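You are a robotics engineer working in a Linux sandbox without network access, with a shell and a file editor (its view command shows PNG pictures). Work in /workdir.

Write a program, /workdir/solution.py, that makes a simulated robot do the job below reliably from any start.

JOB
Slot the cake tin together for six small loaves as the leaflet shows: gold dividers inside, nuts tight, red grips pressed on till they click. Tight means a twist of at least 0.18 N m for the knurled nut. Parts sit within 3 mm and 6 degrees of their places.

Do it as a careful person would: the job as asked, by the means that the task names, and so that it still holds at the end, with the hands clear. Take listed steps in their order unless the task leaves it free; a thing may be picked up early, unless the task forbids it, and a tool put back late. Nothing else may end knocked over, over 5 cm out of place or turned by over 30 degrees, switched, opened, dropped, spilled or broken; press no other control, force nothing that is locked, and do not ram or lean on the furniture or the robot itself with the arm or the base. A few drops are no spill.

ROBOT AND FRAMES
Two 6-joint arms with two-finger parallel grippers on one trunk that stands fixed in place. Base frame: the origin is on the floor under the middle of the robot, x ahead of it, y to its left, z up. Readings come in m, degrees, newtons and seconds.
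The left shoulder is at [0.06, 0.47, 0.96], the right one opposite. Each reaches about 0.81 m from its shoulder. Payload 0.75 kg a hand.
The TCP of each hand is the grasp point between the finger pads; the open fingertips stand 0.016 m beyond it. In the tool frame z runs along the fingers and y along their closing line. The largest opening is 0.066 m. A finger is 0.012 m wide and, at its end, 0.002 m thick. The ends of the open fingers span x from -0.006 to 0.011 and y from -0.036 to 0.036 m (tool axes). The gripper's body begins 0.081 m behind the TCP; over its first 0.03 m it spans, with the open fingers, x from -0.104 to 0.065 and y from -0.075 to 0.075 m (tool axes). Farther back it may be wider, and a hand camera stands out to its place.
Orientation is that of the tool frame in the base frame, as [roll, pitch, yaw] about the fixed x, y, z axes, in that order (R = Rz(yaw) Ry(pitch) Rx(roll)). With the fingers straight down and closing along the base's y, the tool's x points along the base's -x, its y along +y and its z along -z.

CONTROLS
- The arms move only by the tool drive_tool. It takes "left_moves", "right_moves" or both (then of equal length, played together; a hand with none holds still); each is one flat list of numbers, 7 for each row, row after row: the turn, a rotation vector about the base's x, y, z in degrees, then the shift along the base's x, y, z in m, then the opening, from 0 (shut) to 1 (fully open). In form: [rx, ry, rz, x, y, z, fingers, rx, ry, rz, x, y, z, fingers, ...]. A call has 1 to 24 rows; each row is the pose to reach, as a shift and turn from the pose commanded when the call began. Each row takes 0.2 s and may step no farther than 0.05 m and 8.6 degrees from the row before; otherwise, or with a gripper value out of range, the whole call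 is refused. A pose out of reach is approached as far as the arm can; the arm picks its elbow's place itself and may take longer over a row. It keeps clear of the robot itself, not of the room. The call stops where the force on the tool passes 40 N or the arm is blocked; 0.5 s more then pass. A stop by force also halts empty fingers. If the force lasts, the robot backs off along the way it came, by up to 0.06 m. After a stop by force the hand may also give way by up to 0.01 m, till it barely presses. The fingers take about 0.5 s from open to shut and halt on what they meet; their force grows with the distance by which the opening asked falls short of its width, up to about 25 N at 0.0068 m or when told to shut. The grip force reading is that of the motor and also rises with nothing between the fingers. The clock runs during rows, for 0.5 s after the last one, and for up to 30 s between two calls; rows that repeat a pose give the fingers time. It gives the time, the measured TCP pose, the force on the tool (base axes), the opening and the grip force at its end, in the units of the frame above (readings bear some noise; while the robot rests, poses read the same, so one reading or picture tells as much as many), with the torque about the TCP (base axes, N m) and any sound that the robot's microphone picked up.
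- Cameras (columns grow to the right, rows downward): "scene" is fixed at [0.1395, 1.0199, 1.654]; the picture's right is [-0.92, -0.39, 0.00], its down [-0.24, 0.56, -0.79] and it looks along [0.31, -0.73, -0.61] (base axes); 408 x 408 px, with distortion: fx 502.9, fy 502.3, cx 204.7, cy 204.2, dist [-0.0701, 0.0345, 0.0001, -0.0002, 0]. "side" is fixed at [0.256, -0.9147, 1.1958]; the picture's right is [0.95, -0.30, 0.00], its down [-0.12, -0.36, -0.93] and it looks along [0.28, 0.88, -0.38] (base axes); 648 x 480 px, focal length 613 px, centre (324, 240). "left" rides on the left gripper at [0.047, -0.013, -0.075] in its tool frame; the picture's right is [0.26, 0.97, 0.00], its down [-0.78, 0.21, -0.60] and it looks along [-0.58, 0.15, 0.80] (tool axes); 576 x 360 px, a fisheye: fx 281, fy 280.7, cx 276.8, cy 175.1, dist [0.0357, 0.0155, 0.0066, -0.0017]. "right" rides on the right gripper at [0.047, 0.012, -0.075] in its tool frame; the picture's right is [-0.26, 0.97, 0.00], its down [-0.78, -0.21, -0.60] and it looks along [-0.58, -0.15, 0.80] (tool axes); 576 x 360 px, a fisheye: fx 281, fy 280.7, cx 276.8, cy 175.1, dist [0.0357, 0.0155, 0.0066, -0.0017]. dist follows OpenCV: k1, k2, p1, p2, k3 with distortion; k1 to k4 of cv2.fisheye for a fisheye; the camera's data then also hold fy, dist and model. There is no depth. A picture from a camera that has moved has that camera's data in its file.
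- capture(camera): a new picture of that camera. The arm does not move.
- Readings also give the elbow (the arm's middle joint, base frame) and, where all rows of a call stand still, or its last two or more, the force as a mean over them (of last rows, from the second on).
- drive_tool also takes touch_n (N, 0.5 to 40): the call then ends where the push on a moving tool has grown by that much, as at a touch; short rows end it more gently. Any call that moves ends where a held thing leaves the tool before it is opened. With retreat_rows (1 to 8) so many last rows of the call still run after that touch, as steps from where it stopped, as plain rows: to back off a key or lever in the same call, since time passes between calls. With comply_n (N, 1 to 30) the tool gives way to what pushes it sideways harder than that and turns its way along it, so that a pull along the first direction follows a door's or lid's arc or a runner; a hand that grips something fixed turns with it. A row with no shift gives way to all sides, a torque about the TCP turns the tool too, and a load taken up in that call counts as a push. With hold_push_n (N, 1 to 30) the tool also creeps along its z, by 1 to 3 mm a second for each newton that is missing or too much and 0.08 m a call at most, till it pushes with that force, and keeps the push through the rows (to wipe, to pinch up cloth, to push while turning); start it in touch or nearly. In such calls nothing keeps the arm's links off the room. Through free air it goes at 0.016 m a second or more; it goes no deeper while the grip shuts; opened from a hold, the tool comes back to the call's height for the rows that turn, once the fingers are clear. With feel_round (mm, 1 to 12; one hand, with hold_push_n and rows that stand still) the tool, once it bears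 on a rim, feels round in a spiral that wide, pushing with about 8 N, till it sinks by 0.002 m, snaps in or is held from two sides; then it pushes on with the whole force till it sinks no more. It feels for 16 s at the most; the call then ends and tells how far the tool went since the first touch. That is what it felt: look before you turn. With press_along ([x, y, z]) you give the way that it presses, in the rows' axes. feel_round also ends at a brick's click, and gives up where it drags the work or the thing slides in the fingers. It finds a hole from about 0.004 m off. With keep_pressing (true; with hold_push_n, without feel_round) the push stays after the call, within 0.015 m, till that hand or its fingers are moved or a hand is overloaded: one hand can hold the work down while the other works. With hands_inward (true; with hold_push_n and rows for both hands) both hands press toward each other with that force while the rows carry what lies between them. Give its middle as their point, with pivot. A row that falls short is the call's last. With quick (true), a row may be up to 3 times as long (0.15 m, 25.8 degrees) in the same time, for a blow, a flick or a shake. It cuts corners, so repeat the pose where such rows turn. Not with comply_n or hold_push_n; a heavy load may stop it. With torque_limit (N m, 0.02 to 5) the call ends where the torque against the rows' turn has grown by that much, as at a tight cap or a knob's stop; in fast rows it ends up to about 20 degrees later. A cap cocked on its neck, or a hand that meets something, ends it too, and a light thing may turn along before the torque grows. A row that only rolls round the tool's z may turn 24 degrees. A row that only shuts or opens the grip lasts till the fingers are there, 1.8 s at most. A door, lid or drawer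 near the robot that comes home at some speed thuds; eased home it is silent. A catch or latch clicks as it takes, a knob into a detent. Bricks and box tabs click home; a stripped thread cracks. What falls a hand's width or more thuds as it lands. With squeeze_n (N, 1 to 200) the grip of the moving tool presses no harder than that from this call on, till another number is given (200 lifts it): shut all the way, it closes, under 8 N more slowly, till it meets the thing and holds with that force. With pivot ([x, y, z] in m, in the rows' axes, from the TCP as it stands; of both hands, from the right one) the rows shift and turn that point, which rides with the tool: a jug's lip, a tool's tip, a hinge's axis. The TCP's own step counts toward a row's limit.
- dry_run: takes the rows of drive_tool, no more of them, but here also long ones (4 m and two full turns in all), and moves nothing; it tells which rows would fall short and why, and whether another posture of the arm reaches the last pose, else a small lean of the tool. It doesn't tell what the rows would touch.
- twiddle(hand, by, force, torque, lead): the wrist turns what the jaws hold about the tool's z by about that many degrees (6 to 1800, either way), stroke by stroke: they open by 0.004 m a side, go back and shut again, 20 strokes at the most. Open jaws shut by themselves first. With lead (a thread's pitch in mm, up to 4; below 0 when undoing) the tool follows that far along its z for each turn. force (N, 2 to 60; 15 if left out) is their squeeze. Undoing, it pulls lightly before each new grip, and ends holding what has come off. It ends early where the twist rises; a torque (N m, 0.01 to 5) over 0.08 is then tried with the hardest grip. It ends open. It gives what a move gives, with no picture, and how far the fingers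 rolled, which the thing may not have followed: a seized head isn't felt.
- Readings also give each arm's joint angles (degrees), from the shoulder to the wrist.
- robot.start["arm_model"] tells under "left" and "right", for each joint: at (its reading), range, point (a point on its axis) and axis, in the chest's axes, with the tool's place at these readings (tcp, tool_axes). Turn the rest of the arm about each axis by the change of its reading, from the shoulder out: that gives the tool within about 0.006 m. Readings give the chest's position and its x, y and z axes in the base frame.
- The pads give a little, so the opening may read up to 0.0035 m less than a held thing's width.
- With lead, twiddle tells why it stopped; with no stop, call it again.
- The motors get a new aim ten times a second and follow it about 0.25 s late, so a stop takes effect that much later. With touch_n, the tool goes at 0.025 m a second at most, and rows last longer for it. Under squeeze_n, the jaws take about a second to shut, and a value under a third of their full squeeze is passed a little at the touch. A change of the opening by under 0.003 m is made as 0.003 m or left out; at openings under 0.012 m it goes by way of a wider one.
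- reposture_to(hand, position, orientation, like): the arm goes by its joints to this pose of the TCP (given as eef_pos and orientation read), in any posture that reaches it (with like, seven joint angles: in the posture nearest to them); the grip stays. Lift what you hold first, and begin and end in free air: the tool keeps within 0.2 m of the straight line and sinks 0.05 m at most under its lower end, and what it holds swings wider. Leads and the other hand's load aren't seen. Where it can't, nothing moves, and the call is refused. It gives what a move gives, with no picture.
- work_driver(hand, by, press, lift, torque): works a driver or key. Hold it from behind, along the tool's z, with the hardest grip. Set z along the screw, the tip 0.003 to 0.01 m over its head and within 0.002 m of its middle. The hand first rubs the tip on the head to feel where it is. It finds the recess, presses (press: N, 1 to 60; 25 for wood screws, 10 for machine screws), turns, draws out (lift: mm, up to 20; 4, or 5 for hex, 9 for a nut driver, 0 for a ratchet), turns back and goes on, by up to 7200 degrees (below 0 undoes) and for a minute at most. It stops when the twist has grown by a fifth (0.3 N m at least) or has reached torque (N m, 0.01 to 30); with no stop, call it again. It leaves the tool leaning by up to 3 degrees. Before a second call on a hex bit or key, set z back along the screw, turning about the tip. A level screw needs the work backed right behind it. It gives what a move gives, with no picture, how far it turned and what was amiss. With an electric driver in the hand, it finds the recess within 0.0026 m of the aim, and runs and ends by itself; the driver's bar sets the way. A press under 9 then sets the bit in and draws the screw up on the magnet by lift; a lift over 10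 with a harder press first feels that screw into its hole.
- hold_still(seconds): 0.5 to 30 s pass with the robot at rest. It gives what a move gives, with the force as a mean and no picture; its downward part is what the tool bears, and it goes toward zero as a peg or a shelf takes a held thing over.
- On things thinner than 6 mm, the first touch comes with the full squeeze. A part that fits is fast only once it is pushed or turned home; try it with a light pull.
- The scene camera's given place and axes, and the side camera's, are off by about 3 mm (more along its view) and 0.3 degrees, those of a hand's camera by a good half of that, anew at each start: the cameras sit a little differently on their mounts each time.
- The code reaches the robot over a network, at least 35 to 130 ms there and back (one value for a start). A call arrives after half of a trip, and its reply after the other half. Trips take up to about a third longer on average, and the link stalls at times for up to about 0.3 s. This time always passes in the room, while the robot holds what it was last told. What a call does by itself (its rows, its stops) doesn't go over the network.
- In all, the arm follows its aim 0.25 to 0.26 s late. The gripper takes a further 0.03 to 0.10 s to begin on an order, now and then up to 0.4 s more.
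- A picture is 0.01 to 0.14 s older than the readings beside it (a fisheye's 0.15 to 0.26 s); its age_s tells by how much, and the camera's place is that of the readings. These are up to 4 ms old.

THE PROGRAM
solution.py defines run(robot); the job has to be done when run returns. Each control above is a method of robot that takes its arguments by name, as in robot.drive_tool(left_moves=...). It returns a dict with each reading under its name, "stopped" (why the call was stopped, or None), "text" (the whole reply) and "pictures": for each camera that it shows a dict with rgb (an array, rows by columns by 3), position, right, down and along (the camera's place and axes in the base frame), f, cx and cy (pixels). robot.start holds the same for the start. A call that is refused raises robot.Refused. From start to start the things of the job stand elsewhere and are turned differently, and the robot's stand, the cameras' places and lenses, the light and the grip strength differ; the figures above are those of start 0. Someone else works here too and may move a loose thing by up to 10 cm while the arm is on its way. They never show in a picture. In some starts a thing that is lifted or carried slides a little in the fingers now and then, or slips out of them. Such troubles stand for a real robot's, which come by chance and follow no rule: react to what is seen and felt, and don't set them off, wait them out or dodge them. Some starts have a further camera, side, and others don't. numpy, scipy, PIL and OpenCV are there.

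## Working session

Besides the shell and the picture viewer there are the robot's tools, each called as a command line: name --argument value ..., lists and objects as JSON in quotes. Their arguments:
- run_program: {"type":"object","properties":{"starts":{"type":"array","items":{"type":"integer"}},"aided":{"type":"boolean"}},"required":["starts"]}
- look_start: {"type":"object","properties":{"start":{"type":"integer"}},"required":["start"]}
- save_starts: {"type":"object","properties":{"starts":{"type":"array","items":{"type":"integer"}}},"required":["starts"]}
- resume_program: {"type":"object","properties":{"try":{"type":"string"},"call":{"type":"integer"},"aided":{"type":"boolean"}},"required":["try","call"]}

Start 0 reads:
clock: 0.0
left_eef_pos: [0.3339, 0.251, 1.087]
left_orientation: [179.6, -0.7, 179.9]
left_ft_force: [0.1, -0.7, 0.1]
left_wrist_torque: [0.04, -0.02, -0.02]
left_finger_gap: 0.0659
left_grip_force: 0.1
left_joint angles: [38.6, -0.9, 0.0, 85.9, 0.1, 95.8, 38.4]
left_elbow: [0.103, 0.4361, 1.261]
right_eef_pos: [0.2797, -0.0685, 1.0431]
right_orientation: [-179.1, -0.5, -179.7]
right_ft_force: [-0.1, -0.3, 0.3]
right_wrist_torque: [0.03, 0.02, -0.02]
right_finger_gap: 0.0659
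right_grip_force: 0.0
right_joint angles: [61.3, 20.8, 0.0, 64.7, 0.0, 95.5, 60.9]
right_elbow: [0.138, -0.3281, 1.2189]
chest position: [0.0001, 0.0001, 0.9598]
chest axes: [[1.0, 0.0004, 0.0], [-0.0004, 1.0, 0.0], [0.0, 0.0, 1.0]]
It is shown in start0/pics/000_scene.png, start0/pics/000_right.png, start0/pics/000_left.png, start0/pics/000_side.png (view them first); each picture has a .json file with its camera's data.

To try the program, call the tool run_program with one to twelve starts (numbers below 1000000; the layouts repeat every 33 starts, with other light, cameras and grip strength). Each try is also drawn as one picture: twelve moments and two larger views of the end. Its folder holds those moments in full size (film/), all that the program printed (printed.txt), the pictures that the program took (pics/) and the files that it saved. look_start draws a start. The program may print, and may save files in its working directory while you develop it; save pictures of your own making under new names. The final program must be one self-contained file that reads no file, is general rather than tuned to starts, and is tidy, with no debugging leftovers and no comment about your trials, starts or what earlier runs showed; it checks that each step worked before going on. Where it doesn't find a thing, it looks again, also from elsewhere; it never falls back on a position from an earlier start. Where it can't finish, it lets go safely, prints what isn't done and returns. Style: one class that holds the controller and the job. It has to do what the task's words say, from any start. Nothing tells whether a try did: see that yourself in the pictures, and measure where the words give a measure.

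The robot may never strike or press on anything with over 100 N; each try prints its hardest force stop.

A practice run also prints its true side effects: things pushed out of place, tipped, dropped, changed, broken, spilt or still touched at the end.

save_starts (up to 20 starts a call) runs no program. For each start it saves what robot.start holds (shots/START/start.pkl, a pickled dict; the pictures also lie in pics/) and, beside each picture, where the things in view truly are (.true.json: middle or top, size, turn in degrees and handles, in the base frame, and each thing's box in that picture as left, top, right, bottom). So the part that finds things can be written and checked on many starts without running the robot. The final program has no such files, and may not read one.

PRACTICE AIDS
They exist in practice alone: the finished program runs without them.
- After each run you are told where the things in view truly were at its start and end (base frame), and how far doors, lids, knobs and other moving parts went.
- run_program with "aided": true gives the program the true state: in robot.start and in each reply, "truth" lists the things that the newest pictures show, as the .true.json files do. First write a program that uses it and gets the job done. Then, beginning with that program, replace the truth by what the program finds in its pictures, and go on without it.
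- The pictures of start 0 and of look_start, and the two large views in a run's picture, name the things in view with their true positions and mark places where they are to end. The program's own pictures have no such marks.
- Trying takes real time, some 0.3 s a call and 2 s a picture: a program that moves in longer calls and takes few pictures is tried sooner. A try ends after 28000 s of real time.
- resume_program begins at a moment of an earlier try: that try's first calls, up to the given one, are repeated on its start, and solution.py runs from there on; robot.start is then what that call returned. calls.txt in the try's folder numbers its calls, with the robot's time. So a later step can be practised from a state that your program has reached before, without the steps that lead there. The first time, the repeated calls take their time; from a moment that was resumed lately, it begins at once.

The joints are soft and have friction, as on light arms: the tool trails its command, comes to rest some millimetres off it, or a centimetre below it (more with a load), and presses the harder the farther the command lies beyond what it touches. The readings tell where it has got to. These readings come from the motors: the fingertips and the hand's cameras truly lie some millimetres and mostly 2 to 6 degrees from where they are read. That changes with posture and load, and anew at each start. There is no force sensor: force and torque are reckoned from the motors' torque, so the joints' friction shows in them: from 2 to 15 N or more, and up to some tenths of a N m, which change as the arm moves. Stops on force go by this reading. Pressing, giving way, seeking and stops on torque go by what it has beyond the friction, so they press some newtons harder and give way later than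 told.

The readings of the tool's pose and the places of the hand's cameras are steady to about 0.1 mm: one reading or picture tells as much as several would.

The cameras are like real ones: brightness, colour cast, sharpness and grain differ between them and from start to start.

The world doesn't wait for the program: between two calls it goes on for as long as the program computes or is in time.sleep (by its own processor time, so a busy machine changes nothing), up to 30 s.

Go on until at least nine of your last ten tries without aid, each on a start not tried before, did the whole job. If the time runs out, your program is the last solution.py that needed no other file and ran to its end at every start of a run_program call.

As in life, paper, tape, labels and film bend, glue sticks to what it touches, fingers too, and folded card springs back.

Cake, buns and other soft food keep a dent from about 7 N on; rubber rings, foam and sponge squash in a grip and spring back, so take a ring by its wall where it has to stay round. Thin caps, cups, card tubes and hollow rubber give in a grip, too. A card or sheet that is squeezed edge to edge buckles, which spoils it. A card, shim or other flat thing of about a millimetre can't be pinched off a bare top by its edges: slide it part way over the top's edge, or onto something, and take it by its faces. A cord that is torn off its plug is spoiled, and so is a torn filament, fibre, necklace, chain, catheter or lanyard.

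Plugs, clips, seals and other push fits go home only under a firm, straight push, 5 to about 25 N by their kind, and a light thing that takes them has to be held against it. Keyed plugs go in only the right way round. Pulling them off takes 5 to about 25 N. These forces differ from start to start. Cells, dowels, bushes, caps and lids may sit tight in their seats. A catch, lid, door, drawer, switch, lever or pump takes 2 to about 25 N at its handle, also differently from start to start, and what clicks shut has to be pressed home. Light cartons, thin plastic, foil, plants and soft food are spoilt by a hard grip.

```bash
cd /workdir; ls -laR . | head -60; nproc; free -g; python3 --version; python3 -c "import cv2, scipy, numpy; print(cv2.__version__, scipy.__version__, numpy.__version__)"
```

```text
.:
total 16
drwxr-xr-x  4 agent agent 4096 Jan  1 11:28 .
drwxr-xr-x 22 root  root  4096 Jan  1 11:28 ..
drwxr-xr-x  2 agent agent 4096 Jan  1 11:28 pics
drwxr-xr-x  3 agent agent 4096 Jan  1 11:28 start0

./pics:
total 8
drwxr-xr-x 2 agent agent 4096 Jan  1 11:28 .
drwxr-xr-x 4 agent agent 4096 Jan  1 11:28 ..

./start0:
total 12
drwxr-xr-x 3 agent agent 4096 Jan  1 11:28 .
drwxr-xr-x 4 agent agent 4096 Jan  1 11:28 ..
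drwxr-xr-x 2 agent agent 4096 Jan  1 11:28 pics

./start0/pics:
total 1364
drwxr-xr-x 2 agent agent   4096 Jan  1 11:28 .
drwxr-xr-x 3 agent agent   4096 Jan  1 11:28 ..
-rw-r--r-- 1 agent agent    272 Jan  1  1970 000_left.json
-rw-r--r-- 1 agent agent 286386 Jan  1  1970 000_left.png
-rw-r--r-- 1 agent agent    277 Jan  1  1970 000_right.json
-rw-r--r-- 1 agent agent 291956 Jan  1  1970 000_right.png
-rw-r--r-- 1 agent agent    272 Jan  1  1970 000_scene.json
-rw-r--r-- 1 agent agent 303578 Jan  1  1970 000_scene.png
-rw-r--r-- 1 agent agent    198 Jan  1  1970 000_side.json
-rw-r--r-- 1 agent agent 479843 Jan  1  1970 000_side.png
2
               total        used        free      shared  buff/cache   available
Mem:               3           0           3           0           0           3
Swap:              0           0           0
Python 3.13.15
4.12.0 1.16.1 2.3.5
```

View /workdir/start0/pics/000_scene.png

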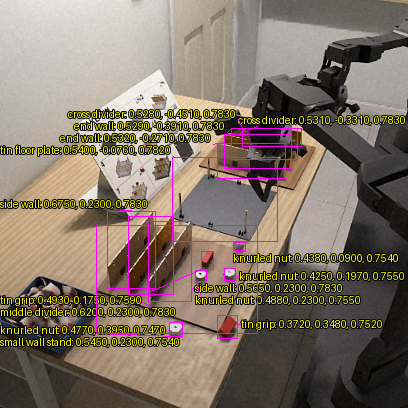

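View /workdir/start0/pics/000_right.png

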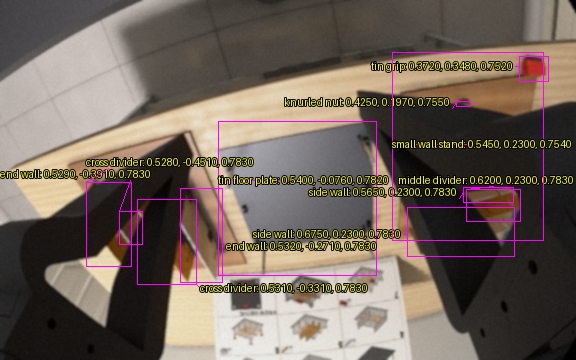

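View /workdir/start0/pics/000_left.png

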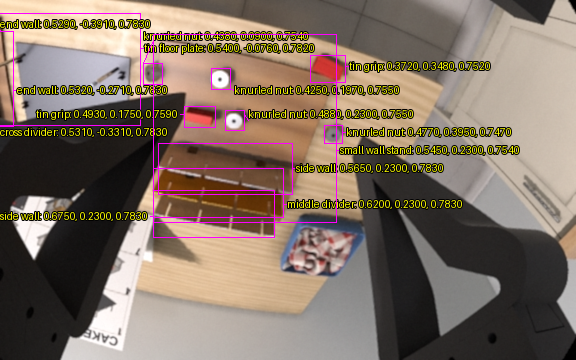

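View /workdir/start0/pics/000_side.png

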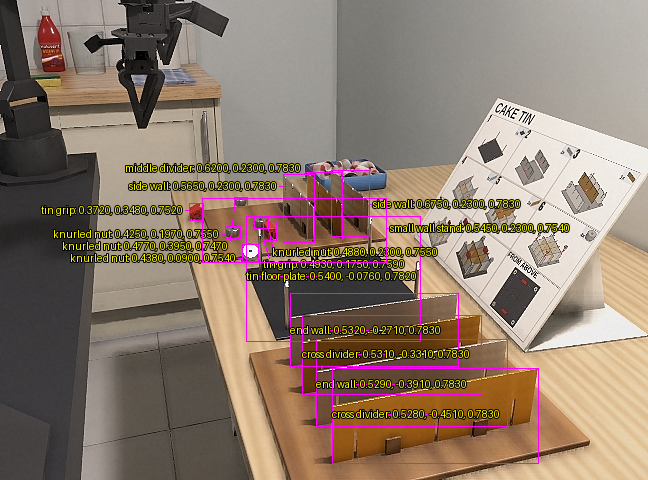

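save_starts --starts '[0,1,2,3,4,5,6,7,8,9,10,11,12,13,14,15,16,17,18,19]'

```text
shots/0: start.pkl, pics/000_scene.true.json, pics/000_right.true.json, pics/000_left.true.json, pics/000_side.true.json
shots/1: start.pkl, pics/000_scene.true.json, pics/000_right.true.json, pics/000_left.true.json, pics/000_side.true.json
shots/2: start.pkl, pics/000_scene.true.json, pics/000_right.true.json, pics/000_left.true.json, pics/000_side.true.json
shots/3: start.pkl, pics/000_scene.true.json, pics/000_right.true.json, pics/000_left.true.json, pics/000_side.true.json
shots/4: start.pkl, pics/000_scene.true.json, pics/000_right.true.json, pics/000_left.true.json, pics/000_side.true.json
shots/5: start.pkl, pics/000_scene.true.json, pics/000_right.true.json, pics/000_left.true.json, pics/000_side.true.json
shots/6: start.pkl, pics/000_scene.true.json, pics/000_right.true.json, pics/000_left.true.json, pics/000_side.true.json
shots/7: start.pkl, pics/000_scene.true.json, pics/000_right.true.json, pics/000_left.true.json, pics/000_side.true.json
shots/8: start.pkl, pics/000_scene.true.json, pics/000_right.true.json, pics/000_left.true.json, pics/000_side.true.json
shots/9: start.pkl, pics/000_scene.true.json, pics/000_right.true.json, pics/000_left.true.json, pics/000_side.true.json
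shots/10: start.pkl, pics/000_scene.true.json, pics/000_right.true.json, pics/000_left.true.json, pics/000_side.true.json
shots/11: start.pkl, pics/000_scene.true.json, pics/000_right.true.json, pics/000_left.true.json, pics/000_side.true.json
shots/12: start.pkl, pics/000_scene.true.json, pics/000_right.true.json, pics/000_left.true.json, pics/000_side.true.json
shots/13: start.pkl, pics/000_scene.true.json, pics/000_right.true.json, pics/000_left.true.json, pics/000_side.true.json
shots/14: start.pkl, pics/000_scene.true.json, pics/000_right.true.json, pics/000_left.true.json, pics/000_side.true.json
shots/15: start.pkl, pics/000_scene.true.json, pics/000_right.true.json, pics/000_left.true.json, pics/000_side.true.json
shots/16: start.pkl, pics/000_scene.true.json, pics/000_right.true.json, pics/000_left.true.json, pics/000_side.true.json
shots/17: start.pkl, pics/000_scene.true.json, pics/000_right.true.json, pics/000_left.true.json, pics/000_side.true.json
shots/18: start.pkl, pics/000_scene.true.json, pics/000_right.true.json, pics/000_left.true.json, pics/000_side.true.json
shots/19: start.pkl, pics/000_scene.true.json, pics/000_right.true.json, pics/000_left.true.json, pics/000_side.true.json
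```

```bash
cd /workdir; cat start0/pics/*.json; ls -R shots | head -40
```

```text
{"position": [0.288, 0.2382, 1.1623], "right": [-0.2551, 0.9669, 0.0112], "down": [0.7831, 0.1998, 0.5889], "along": [0.5672, 0.159, -0.8081], "f": 281.0, "cx": 276.8, "cy": 175.1, "fy": 280.7, "dist": [0.0357, 0.0155, 0.0066, -0.0017], "model": "fisheye", "age_s": 0.216}{"position": [0.2343, -0.0554, 1.1197], "right": [0.2498, 0.9681, -0.0165], "down": [0.7818, -0.1916, 0.5934], "along": [0.5714, -0.1611, -0.8048], "f": 281.0, "cx": 276.8, "cy": 175.1, "fy": 280.7, "dist": [0.0357, 0.0155, 0.0066, -0.0017], "model": "fisheye", "age_s": 0.192}{"position": [0.1395, 1.0199, 1.654], "right": [-0.92, -0.3919, 0.0], "down": [-0.2403, 0.564, -0.79], "along": [0.3096, -0.7268, -0.6131], "f": 502.9, "cx": 204.7, "cy": 204.2, "fy": 502.3, "dist": [-0.0701, 0.0345, 0.0001, -0.0002, 0], "model": "radial", "age_s": 0.034}{"position": [0.256, -0.9147, 1.1958], "right": [0.9525, -0.3046, 0.0], "down": [-0.1155, -0.3611, -0.9253], "along": [0.2818, 0.8814, -0.3791], "f": 613.1, "cx": 324.0, "cy": 240.0, "age_s": 0.048}shots:
0
1
10
11
12
13
14
15
16
17
18
19
2
3
4
5
6
7
8
9

shots/0:
pics
start.pkl

shots/0/pics:
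000_left.json
000_left.png
000_left.true.json
000_right.json
000_right.png
000_right.true.json
000_scene.json
000_scene.png
000_scene.true.json
000_side.json
000_side.png
000_side.true.json
```

```bash
cd /workdir; python3 -c "
import json
for c in ['scene','side','left','right']:
    d=json.load(open(f'shots/0/pics/000_{c}.true.json'))
    print(c, type(d))
    if c in('scene',):
        print(json.dumps(d,indent=0)[:6000].replace('\n',' '))
"
python3 -c "
import pickle
d=pickle.load(open('/workdir/shots/0/start.pkl','rb'))
for k,v in d.items():
    if k=='pictures':
        for c,p in v.items(): print(c,{a:(b if a!='rgb' else b.shape) for a,b in p.items()})
    else: print(k,':',v)
"
```

```text
scene <class 'dict'>
{ "time_s": 0.0, "things": [ { "name": "tin floor plate", "centre": [ 0.54, -0.076, 0.782 ], "size": [ 0.24, 0.24, 0.084 ], "yaw": -91.0, "tilt": 0, "foot_top_z": [ 0.74, 0.824 ], "box": [ 172, 157, 277, 241 ] }, { "name": "side wall", "centre": [ 0.565, 0.23, 0.783 ], "size": [ 0.228, 0.002, 0.07 ], "yaw": -90.0, "tilt": 0, "foot_top_z": [ 0.748, 0.818 ], "box": [ 148, 221, 191, 301 ] }, { "name": "side wall", "centre": [ 0.675, 0.23, 0.783 ], "size": [ 0.228, 0.002, 0.07 ], "yaw": -90.0, "tilt": 0, "foot_top_z": [ 0.748, 0.818 ], "box": [ 107, 211, 155, 288 ] }, { "name": "middle divider", "centre": [ 0.62, 0.23, 0.783 ], "size": [ 0.228, 0.002, 0.07 ], "yaw": -90.0, "tilt": 0, "foot_top_z": [ 0.748, 0.818 ], "box": [ 128, 216, 173, 294 ] }, { "name": "end wall", "centre": [ 0.532, -0.271, 0.783 ], "size": [ 0.228, 0.002, 0.07 ], "yaw": -1.0, "tilt": 0, "foot_top_z": [ 0.748, 0.818 ], "box": [ 217, 143, 285, 178 ] }, { "name": "end wall", "centre": [ 0.529, -0.391, 0.783 ], "size": [ 0.228, 0.002, 0.07 ], "yaw": -1.0, "tilt": 0, "foot_top_z": [ 0.748, 0.818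 ], "box": [ 231, 128, 297, 159 ] }, { "name": "cross divider", "centre": [ 0.531, -0.331, 0.783 ], "size": [ 0.228, 0.002, 0.07 ], "yaw": -1.0, "tilt": 0, "foot_top_z": [ 0.748, 0.818 ], "box": [ 224, 134, 291, 168 ] }, { "name": "cross divider", "centre": [ 0.528, -0.451, 0.783 ], "size": [ 0.228, 0.002, 0.07 ], "yaw": -1.0, "tilt": 0, "foot_top_z": [ 0.748, 0.818 ], "box": [ 242, 128, 301, 146 ] }, { "name": "knurled nut", "centre": [ 0.488, 0.23, 0.755 ], "size": [ 0.027, 0.027, 0.015 ], "yaw": 71.0, "tilt": 0, "foot_top_z": [ 0.748, 0.763 ], "box": [ 195, 270, 206, 281 ] }, { "name": "knurled nut", "centre": [ 0.477, 0.395, 0.747 ], "size": [ 0.027, 0.027, 0.015 ], "yaw": 113.0, "tilt": 0, "foot_top_z": [ 0.74, 0.755 ], "box": [ 169, 322, 182, 336 ] }, { "name": "knurled nut", "centre": [ 0.425, 0.197, 0.755 ], "size": [ 0.027, 0.027, 0.015 ], "yaw": -90.0, "tilt": 0, "foot_top_z": [ 0.748, 0.763 ], "box": [ 224, 268, 235, 280 ] }, { "name": "knurled nut", "centre": [ 0.438, 0.09, 0.754 ], "size": [ 0.027, 0.027, 0.015 ], "yaw": -119.0, "tilt": 40, "foot_top_z": [ 0.737, 0.771 ], "box": [ 233, 242, 245, 250 ] }, { "name": "tin grip", "centre": [ 0.372, 0.348, 0.752 ], "size": [ 0.044, 0.016, 0.023 ], "yaw": -99.0, "tilt": 115, "foot_top_z": [ 0.74, 0.764 ], "box": [ 217, 315, 237, 338 ] }, { "name": "tin grip", "centre": [ 0.493, 0.175, 0.759 ], "size": [ 0.044, 0.016, 0.023 ], "yaw": -90.0, "tilt": 0, "foot_top_z": [ 0.748, 0.771 ], "box": [ 201, 251, 213, 269 ] }, { "name": "small wall stand", "centre": [ 0.545, 0.23, 0.754 ], "size": [ 0.27, 0.32, 0.028 ], "yaw": -90.0, "tilt": 0, "foot_top_z": [ 0.74, 0.768 ], "box": [ 96, 225, 257, 333 ] } ] }
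side <class 'dict'>
left <class 'dict'>
right <class 'dict'>
stopped : None
text : clock: 0.0
left_eef_pos: [0.3339, 0.251, 1.087]
left_orientation: [179.6, -0.7, 179.9]
left_ft_force: [0.1, -0.7, 0.1]
left_wrist_torque: [0.04, -0.02, -0.02]
left_finger_gap: 0.0659
left_grip_force: 0.1
left_joint angles: [38.6, -0.9, 0.0, 85.9, 0.1, 95.8, 38.4]
left_elbow: [0.103, 0.4361, 1.261]
right_eef_pos: [0.2797, -0.0685, 1.0431]
right_orientation: [-179.1, -0.5, -179.7]
right_ft_force: [-0.1, -0.3, 0.3]
right_wrist_torque: [0.03, 0.02, -0.02]
right_finger_gap: 0.0659
right_grip_force: 0.0
right_joint angles: [61.3, 20.8, 0.0, 64.7, 0.0, 95.5, 60.9]
right_elbow: [0.138, -0.3281, 1.2189]
chest position: [0.0001, 0.0001, 0.9598]
chest axes: [[1.0, 0.0004, 0.0], [-0.0004, 1.0, 0.0], [0.0, 0.0, 1.0]]
clock : 0.0
left_eef_pos : [0.3339, 0.251, 1.087]
left_orientation : [179.6, -0.7, 179.9]
left_ft_force : [0.1, -0.7, 0.1]
left_wrist_torque : [0.04, -0.02, -0.02]
left_finger_gap : 0.0659
left_grip_force : 0.1
left_joint angles : [38.6, -0.9, 0.0, 85.9, 0.1, 95.8, 38.4]
left_elbow : [0.103, 0.4361, 1.261]
right_eef_pos : [0.2797, -0.0685, 1.0431]
right_orientation : [-179.1, -0.5, -179.7]
right_ft_force : [-0.1, -0.3, 0.3]
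right_wrist_torque : [0.03, 0.02, -0.02]
right_finger_gap : 0.0659
right_grip_force : 0.0
right_joint angles : [61.3, 20.8, 0.0, 64.7, 0.0, 95.5, 60.9]
right_elbow : [0.138, -0.3281, 1.2189]
chest position : [0.0001, 0.0001, 0.9598]
chest axes : [[1.0, 0.0004, 0.0], [-0.0004, 1.0, 0.0], [0.0, 0.0, 1.0]]
scene {'position': array([0.1395, 1.0199, 1.654 ]), 'right': array([-0.92  , -0.3919,  0.    ]), 'down': array([-0.2403,  0.564 , -0.79  ]), 'along': array([ 0.3096, -0.7268, -0.6131]), 'f': 502.9, 'cx': 204.7, 'cy': 204.2, 'fy': 502.3, 'dist': array([-0.0701,  0.0345,  0.0001, -0.0002,  0.    ]), 'model': 'radial', 'age_s': 0.034, 'rgb': (408, 408, 3)}
right {'position': array([ 0.2343, -0.0554,  1.1197]), 'right': array([ 0.2498,  0.9681, -0.0165]), 'down': array([ 0.7818, -0.1916,  0.5934]), 'along': array([ 0.5714, -0.1611, -0.8048]), 'f': 281.0, 'cx': 276.8, 'cy': 175.1, 'fy': 280.7, 'dist': array([ 0.0357,  0.0155,  0.0066, -0.0017]), 'model': 'fisheye', 'age_s': 0.192, 'rgb': (360, 576, 3)}
left {'position': array([0.288 , 0.2382, 1.1623]), 'right': array([-0.2551,  0.9669,  0.0112]), 'down': array([0.7831, 0.1998, 0.5889]), 'along': array([ 0.5672,  0.159 , -0.8081]), 'f': 281.0, 'cx': 276.8, 'cy': 175.1, 'fy': 280.7, 'dist': array([ 0.0357,  0.0155,  0.0066, -0.0017]), 'model': 'fisheye', 'age_s': 0.216, 'rgb': (360, 576, 3)}
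side {'position': array([ 0.256 , -0.9147,  1.1958]), 'right': array([ 0.9525, -0.3046,  0.    ]), 'down': array([-0.1155, -0.3611, -0.9253]), 'along': array([ 0.2818,  0.8814, -0.3791]), 'f': 613.1, 'cx': 324.0, 'cy': 240.0, 'age_s': 0.048, 'rgb': (480, 648, 3)}
arm_model : {'left': {'at': [38.58, -0.88, 0.0, 85.95, 0.14, 95.81, 38.45], 'range': [[-175.0, 175.0], [-104.0, 70.0], [0.0, 0.0], [2.0, 178.0], [-175.0, 175.0], [-105.0, 126.0], [-175.0, 175.0]], 'point': [[0.06, 0.47, -0.048], [0.06, 0.47, 0.0], [0.06, 0.47, 0.0], [0.1029, 0.4357, 0.3009], [0.2587, 0.3115, 0.3181], [0.3366, 0.2493, 0.3267], [0.3352, 0.2501, 0.222]], 'axis': [[0.0, 0.0, -1.0], [0.6237, 0.7817, 0.0], [0.0, 0.0, 0.0], [0.6237, 0.7817, 0.0], [-0.7788, 0.6213, -0.0861], [0.6238, 0.7816, -0.0023], [0.0134, -0.0077, 0.9999]], 'slides': [False, False, False, False, False, False, False], 'tcp': [0.334, 0.2509, 0.127], 'tool_axes': [[-0.9999, 0.0017, 0.0126], [0.0018, 1.0, 0.0077], [-0.0126, 0.0077, -0.9999]]}, 'right': {'at': [61.27, 20.77, 0.0, 64.75, 0.05, 95.51, 60.92], 'range': [[-175.0, 175.0], [-104.0, 70.0], [0.0, 0.0], [2.0, 178.0], [-175.0, 175.0], [-105.0, 126.0], [-175.0, 175.0]], 'point': [[0.06, -0.47, -0.0481], [0.06, -0.47, 0.0], [0.06, -0.47, 0.0], [0.1379, -0.3279, 0.2594], [0.2338, -0.153, 0.275], [0.2817, -0.0656, 0.2828], [0.2807, -0.0672, 0.1781]], 'axis': [[0.0, 0.0, 1.0], [-0.8769, 0.4807, 0.0], [0.0, 0.0, 0.0], [-0.8769, 0.4807, 0.0], [0.4793, 0.8742, 0.0781], [-0.8769, 0.4807, 0.0008], [-0.0093, -0.0153, -0.9998]], 'slides': [False, False, False, False, False, False, False], 'tcp': [0.2799, -0.0687, 0.0831], 'tool_axes': [[-0.9999, -0.0053, 0.0086], [-0.0055, 0.9999, -0.0153], [-0.0085, -0.0153, -0.9998]]}}
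```

View /workdir/shots/0/pics/000_side.png

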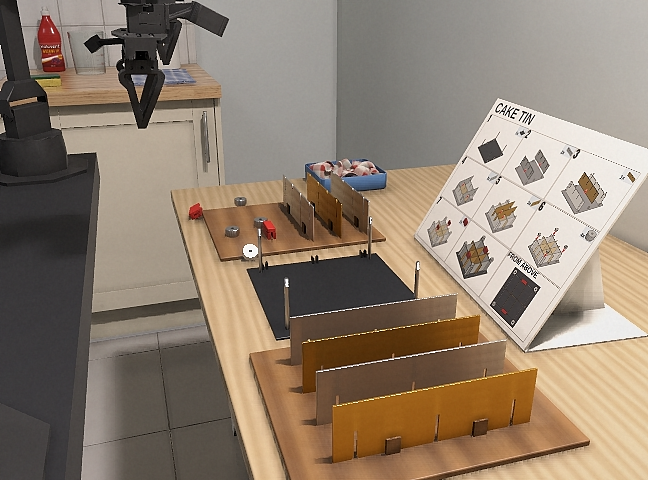

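```bash
cd /workdir; mkdir -p v; python3 -c "
import cv2
im=cv2.imread('shots/0/pics/000_side.png')
cv2.imwrite('v/a.png',cv2.resize(im[90:360,400:648],None,fx=4.5,fy=4.5,interpolation=cv2.INTER_CUBIC))
cv2.imwrite('v/b.png',cv2.resize(im[160:480,170:600],None,fx=3.2,fy=3.2,interpolation=cv2.INTER_CUBIC))
"
python3 - <<'E'
import json,glob,os
for s in range(20):
    T={}
    for f in glob.glob(f'/workdir/shots/{s}/pics/*.true.json'):
        for t in json.load(open(f))['things']:
            T[(t['name'],tuple(t['centre']))]=t
    print('--- start',s, [os.path.basename(f)[4:-10] for f in glob.glob(f'/workdir/shots/{s}/pics/*.true.json')])
    if s<5:
      for k in sorted(T):
        t=T[k]; print('  ',t['name'],t['centre'],t['size'],t['yaw'],t['tilt'],t['foot_top_z'], {a:b for a,b in t.items() if a not in('name','centre','size','yaw','tilt','foot_top_z','box')})
E
```

```text
--- start 0 ['side', 'scene', 'right', 'left']
   cross divider [0.528, -0.451, 0.783] [0.228, 0.002, 0.07] -1.0 0 [0.748, 0.818] {}
   cross divider [0.531, -0.331, 0.783] [0.228, 0.002, 0.07] -1.0 0 [0.748, 0.818] {}
   end wall [0.529, -0.391, 0.783] [0.228, 0.002, 0.07] -1.0 0 [0.748, 0.818] {}
   end wall [0.532, -0.271, 0.783] [0.228, 0.002, 0.07] -1.0 0 [0.748, 0.818] {}
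   knurled nut [0.425, 0.197, 0.755] [0.027, 0.027, 0.015] -90.0 0 [0.748, 0.763] {}
   knurled nut [0.438, 0.09, 0.754] [0.027, 0.027, 0.015] -119.0 40 [0.737, 0.771] {}
   knurled nut [0.477, 0.395, 0.747] [0.027, 0.027, 0.015] 113.0 0 [0.74, 0.755] {}
   knurled nut [0.488, 0.23, 0.755] [0.027, 0.027, 0.015] 71.0 0 [0.748, 0.763] {}
   middle divider [0.62, 0.23, 0.783] [0.228, 0.002, 0.07] -90.0 0 [0.748, 0.818] {}
   side wall [0.565, 0.23, 0.783] [0.228, 0.002, 0.07] -90.0 0 [0.748, 0.818] {}
   side wall [0.675, 0.23, 0.783] [0.228, 0.002, 0.07] -90.0 0 [0.748, 0.818] {}
   small wall stand [0.545, 0.23, 0.754] [0.27, 0.32, 0.028] -90.0 0 [0.74, 0.768] {}
   tin floor plate [0.54, -0.076, 0.782] [0.24, 0.24, 0.084] -91.0 0 [0.74, 0.824] {}
   tin grip [0.372, 0.348, 0.752] [0.044, 0.016, 0.023] -99.0 115 [0.74, 0.764] {}
   tin grip [0.493, 0.175, 0.759] [0.044, 0.016, 0.023] -90.0 0 [0.748, 0.771] {}
--- start 1 ['side', 'scene', 'right', 'left']
   cross divider [0.544, -0.416, 0.783] [0.228, 0.002, 0.07] -4.0 0 [0.748, 0.818] {}
   cross divider [0.553, -0.296, 0.783] [0.228, 0.002, 0.07] -4.0 0 [0.748, 0.818] {}
   end wall [0.549, -0.356, 0.783] [0.228, 0.002, 0.07] -4.0 0 [0.748, 0.818] {}
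   end wall [0.558, -0.236, 0.783] [0.228, 0.002, 0.07] -4.0 0 [0.748, 0.818] {}
   knurled nut [0.398, 0.245, 0.755] [0.027, 0.027, 0.015] -80.0 0 [0.748, 0.763] {}
   knurled nut [0.411, 0.349, 0.755] [0.027, 0.027, 0.015] 5.0 0 [0.748, 0.763] {}
   knurled nut [0.437, 0.16, 0.755] [0.027, 0.027, 0.015] -148.0 0 [0.748, 0.763] {}
   knurled nut [0.48, 0.387, 0.755] [0.027, 0.027, 0.015] 102.0 0 [0.748, 0.763] {}
   middle divider [0.624, 0.275, 0.783] [0.228, 0.002, 0.07] -91.0 0 [0.748, 0.818] {}
   side wall [0.569, 0.276, 0.783] [0.228, 0.002, 0.07] -91.0 0 [0.748, 0.818] {}
   side wall [0.679, 0.273, 0.783] [0.228, 0.002, 0.07] -91.0 0 [0.748, 0.818] {}
   small wall stand [0.549, 0.276, 0.754] [0.27, 0.32, 0.028] -91.0 0 [0.74, 0.768] {}
   tin floor plate [0.519, -0.034, 0.782] [0.24, 0.24, 0.084] -93.0 0 [0.74, 0.824] {}
   tin grip [0.433, 0.445, 0.748] [0.044, 0.016, 0.023] -1.0 90 [0.74, 0.756] {}
   tin grip [0.507, 0.251, 0.756] [0.044, 0.016, 0.023] -25.0 90 [0.748, 0.764] {}
--- start 2 ['side', 'scene', 'right', 'left']
   cross divider [0.527, -0.281, 0.783] [0.228, 0.002, 0.07] 3.0 0 [0.748, 0.818] {}
   cross divider [0.534, -0.401, 0.783] [0.228, 0.002, 0.07] 3.0 0 [0.748, 0.818] {}
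   end wall [0.524, -0.221, 0.783] [0.228, 0.002, 0.07] 3.0 0 [0.748, 0.818] {}
   end wall [0.53, -0.341, 0.783] [0.228, 0.002, 0.07] 3.0 0 [0.748, 0.818] {}
   knurled nut [0.376, 0.494, 0.747] [0.027, 0.027, 0.015] 118.0 0 [0.74, 0.755] {}
   knurled nut [0.432, 0.162, 0.755] [0.027, 0.027, 0.015] 76.0 0 [0.748, 0.763] {}
   knurled nut [0.457, 0.477, 0.747] [0.027, 0.027, 0.015] 128.0 0 [0.74, 0.755] {}
   knurled nut [0.532, 0.247, 0.755] [0.027, 0.027, 0.015] -105.0 0 [0.748, 0.763] {}
   large wall stand [0.529, -0.311, 0.754] [0.27, 0.32, 0.028] -87.0 0 [0.74, 0.768] {}
   middle divider [0.62, 0.28, 0.783] [0.228, 0.002, 0.07] -90.0 0 [0.748, 0.818] {}
   side wall [0.565, 0.28, 0.783] [0.228, 0.002, 0.07] -90.0 0 [0.748, 0.818] {}
   side wall [0.675, 0.28, 0.783] [0.228, 0.002, 0.07] -90.0 0 [0.748, 0.818] {}
   small wall stand [0.545, 0.28, 0.754] [0.27, 0.32, 0.028] -90.0 0 [0.74, 0.768] {}
   tin floor plate [0.555, -0.012, 0.782] [0.24, 0.24, 0.084] -93.0 0 [0.74, 0.824] {}
   tin grip [0.443, 0.223, 0.756] [0.044, 0.016, 0.023] -113.0 90 [0.748, 0.764] {}
   tin grip [0.477, 0.385, 0.756] [0.044, 0.016, 0.023] -32.0 90 [0.748, 0.764] {}
--- start 3 ['side', 'scene', 'right', 'left']
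   cross divider [0.503, -0.403, 0.783] [0.228, 0.002, 0.07] -1.0 0 [0.748, 0.818] {}
   cross divider [0.505, -0.283, 0.783] [0.228, 0.002, 0.07] -1.0 0 [0.748, 0.818] {}
   end wall [0.504, -0.343, 0.783] [0.228, 0.002, 0.07] -1.0 0 [0.748, 0.818] {}
   end wall [0.505, -0.223, 0.783] [0.228, 0.002, 0.07] -1.0 0 [0.748, 0.818] {}
   knurled nut [0.366, 0.464, 0.747] [0.027, 0.027, 0.015] 74.0 0 [0.74, 0.755] {}
   knurled nut [0.375, 0.247, 0.755] [0.027, 0.027, 0.015] -90.0 0 [0.748, 0.763] {}
   knurled nut [0.414, 0.154, 0.755] [0.027, 0.027, 0.015] -114.0 0 [0.748, 0.763] {}
   knurled nut [0.518, 0.478, 0.747] [0.027, 0.027, 0.015] 177.0 0 [0.74, 0.755] {}
   middle divider [0.57, 0.28, 0.783] [0.228, 0.002, 0.07] -90.0 0 [0.748, 0.818] {}
   side wall [0.515, 0.28, 0.783] [0.228, 0.002, 0.07] -90.0 0 [0.748, 0.818] {}
   side wall [0.625, 0.28, 0.783] [0.228, 0.002, 0.07] -90.0 0 [0.748, 0.818] {}
   small wall stand [0.495, 0.28, 0.754] [0.27, 0.32, 0.028] -90.0 0 [0.74, 0.768] {}
   tin floor plate [0.476, -0.025, 0.782] [0.24, 0.24, 0.084] -87.0 0 [0.74, 0.824] {}
   tin grip [0.402, 0.405, 0.756] [0.044, 0.016, 0.023] -54.0 90 [0.748, 0.764] {}
   tin grip [0.454, 0.206, 0.756] [0.044, 0.016, 0.023] -32.0 90 [0.748, 0.764] {}
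--- start 4 ['side', 'scene', 'right', 'left']
   cross divider [0.455, -0.357, 0.783] [0.228, 0.002, 0.07] -1.0 0 [0.748, 0.818] {}
   cross divider [0.457, -0.237, 0.783] [0.228, 0.002, 0.07] -1.0 0 [0.748, 0.818] {}
   end wall [0.456, -0.297, 0.783] [0.228, 0.002, 0.07] -1.0 0 [0.748, 0.818] {}
   end wall [0.458, -0.177, 0.783] [0.228, 0.002, 0.07] -1.0 0 [0.748, 0.818] {}
   knurled nut [0.279, 0.471, 0.752] [0.027, 0.027, 0.015] 124.0 25 [0.739, 0.765] {}
   knurled nut [0.325, 0.231, 0.755] [0.027, 0.027, 0.015] -90.0 0 [0.748, 0.763] {}
   knurled nut [0.325, 0.297, 0.755] [0.027, 0.027, 0.015] -90.0 0 [0.748, 0.763] {}
   knurled nut [0.395, 0.489, 0.747] [0.027, 0.027, 0.015] 69.0 0 [0.74, 0.755] {}
   large wall stand [0.456, -0.267, 0.754] [0.27, 0.32, 0.028] -91.0 0 [0.74, 0.768] {}
   middle divider [0.52, 0.33, 0.783] [0.228, 0.002, 0.07] -90.0 0 [0.748, 0.818] {}
   side wall [0.465, 0.33, 0.783] [0.228, 0.002, 0.07] -90.0 0 [0.748, 0.818] {}
   side wall [0.575, 0.33, 0.783] [0.228, 0.002, 0.07] -90.0 0 [0.748, 0.818] {}
   small wall stand [0.445, 0.33, 0.754] [0.27, 0.32, 0.028] -90.0 0 [0.74, 0.768] {}
   tin floor plate [0.375, 0.033, 0.782] [0.24, 0.24, 0.084] 91.0 0 [0.74, 0.824] {}
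   tin grip [0.388, 0.263, 0.756] [0.044, 0.016, 0.023] -105.0 90 [0.748, 0.764] {}
   tin grip [0.422, 0.394, 0.756] [0.044, 0.016, 0.023] -117.0 90 [0.748, 0.764] {}
--- start 5 ['side', 'scene', 'right', 'left']
--- start 6 ['side', 'scene', 'right', 'left']
--- start 7 ['side', 'scene', 'right', 'left']
--- start 8 ['side', 'scene', 'right', 'left']
--- start 9 ['side', 'scene', 'right', 'left']
--- start 10 ['side', 'scene', 'right', 'left']
--- start 11 ['side', 'scene', 'right', 'left']
--- start 12 ['side', 'scene', 'right', 'left']
--- start 13 ['side', 'scene', 'right', 'left']
--- start 14 ['side', 'scene', 'right', 'left']
--- start 15 ['side', 'scene', 'right', 'left']
--- start 16 ['side', 'scene', 'right', 'left']
--- start 17 ['side', 'scene', 'right', 'left']
--- start 18 ['side', 'scene', 'right', 'left']
--- start 19 ['side', 'scene', 'right', 'left']
```

View /workdir/v/a.png

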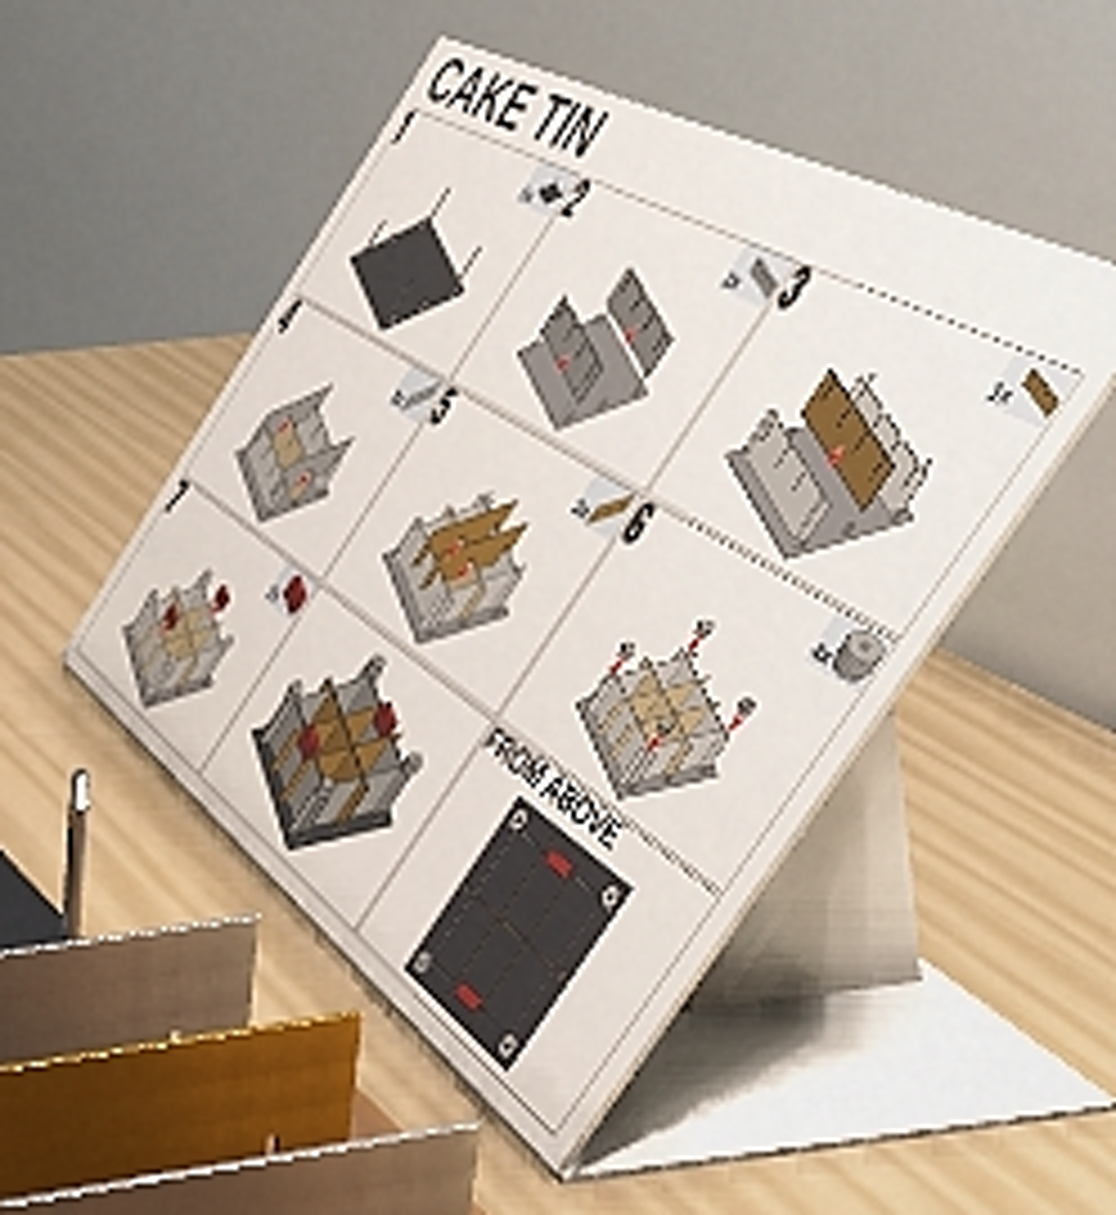

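View /workdir/v/b.png

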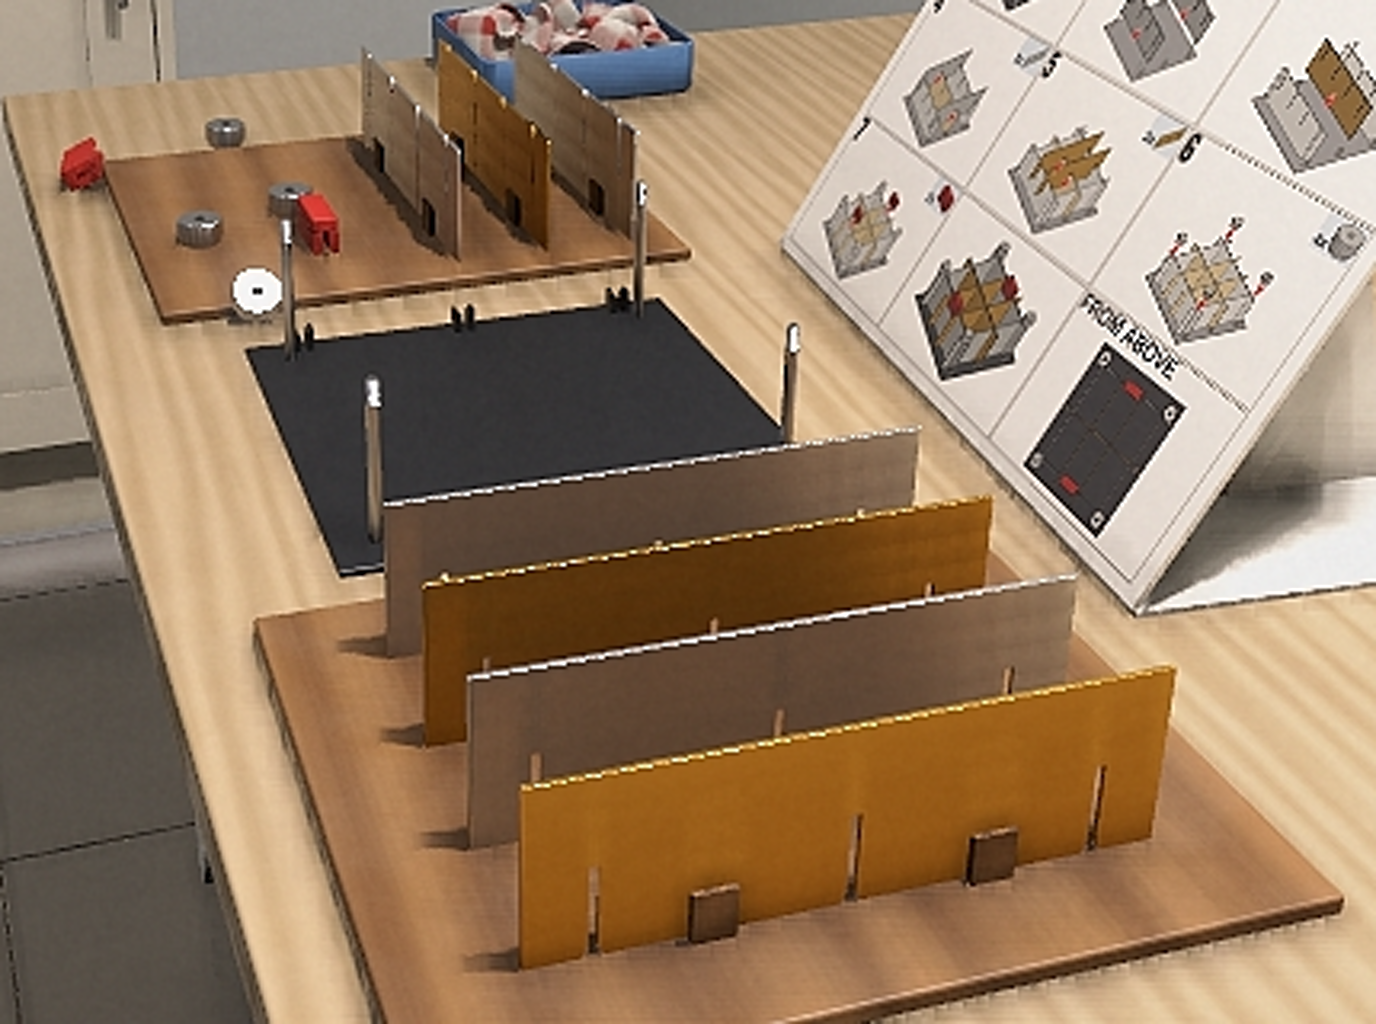

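save_starts --starts '[20,21,22,23,24,25,26,27,28,29,30,31,32,33,34,35,36,37,38,39]'

```text
shots/20: start.pkl, pics/000_scene.true.json, pics/000_right.true.json, pics/000_left.true.json, pics/000_side.true.json
shots/21: start.pkl, pics/000_scene.true.json, pics/000_right.true.json, pics/000_left.true.json, pics/000_side.true.json
shots/22: start.pkl, pics/000_scene.true.json, pics/000_right.true.json, pics/000_left.true.json, pics/000_side.true.json
shots/23: start.pkl, pics/000_scene.true.json, pics/000_right.true.json, pics/000_left.true.json, pics/000_side.true.json
shots/24: start.pkl, pics/000_scene.true.json, pics/000_right.true.json, pics/000_left.true.json, pics/000_side.true.json
shots/25: start.pkl, pics/000_scene.true.json, pics/000_right.true.json, pics/000_left.true.json, pics/000_side.true.json
shots/26: start.pkl, pics/000_scene.true.json, pics/000_right.true.json, pics/000_left.true.json, pics/000_side.true.json
shots/27: start.pkl, pics/000_scene.true.json, pics/000_right.true.json, pics/000_left.true.json, pics/000_side.true.json
shots/28: start.pkl, pics/000_scene.true.json, pics/000_right.true.json, pics/000_left.true.json, pics/000_side.true.json
shots/29: start.pkl, pics/000_scene.true.json, pics/000_right.true.json, pics/000_left.true.json, pics/000_side.true.json
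shots/30: start.pkl, pics/000_scene.true.json, pics/000_right.true.json, pics/000_left.true.json, pics/000_side.true.json
shots/31: start.pkl, pics/000_scene.true.json, pics/000_right.true.json, pics/000_left.true.json, pics/000_side.true.json
shots/32: start.pkl, pics/000_scene.true.json, pics/000_right.true.json, pics/000_left.true.json, pics/000_side.true.json
shots/33: start.pkl, pics/000_scene.true.json, pics/000_right.true.json, pics/000_left.true.json, pics/000_side.true.json
shots/34: start.pkl, pics/000_scene.true.json, pics/000_right.true.json, pics/000_left.true.json, pics/000_side.true.json
shots/35: start.pkl, pics/000_scene.true.json, pics/000_right.true.json, pics/000_left.true.json, pics/000_side.true.json
shots/36: start.pkl, pics/000_scene.true.json, pics/000_right.true.json, pics/000_left.true.json, pics/000_side.true.json
shots/37: start.pkl, pics/000_scene.true.json, pics/000_right.true.json, pics/000_left.true.json, pics/000_side.true.json
shots/38: start.pkl, pics/000_scene.true.json, pics/000_right.true.json, pics/000_left.true.json, pics/000_side.true.json
shots/39: start.pkl, pics/000_scene.true.json, pics/000_right.true.json, pics/000_left.true.json, pics/000_side.true.json
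```

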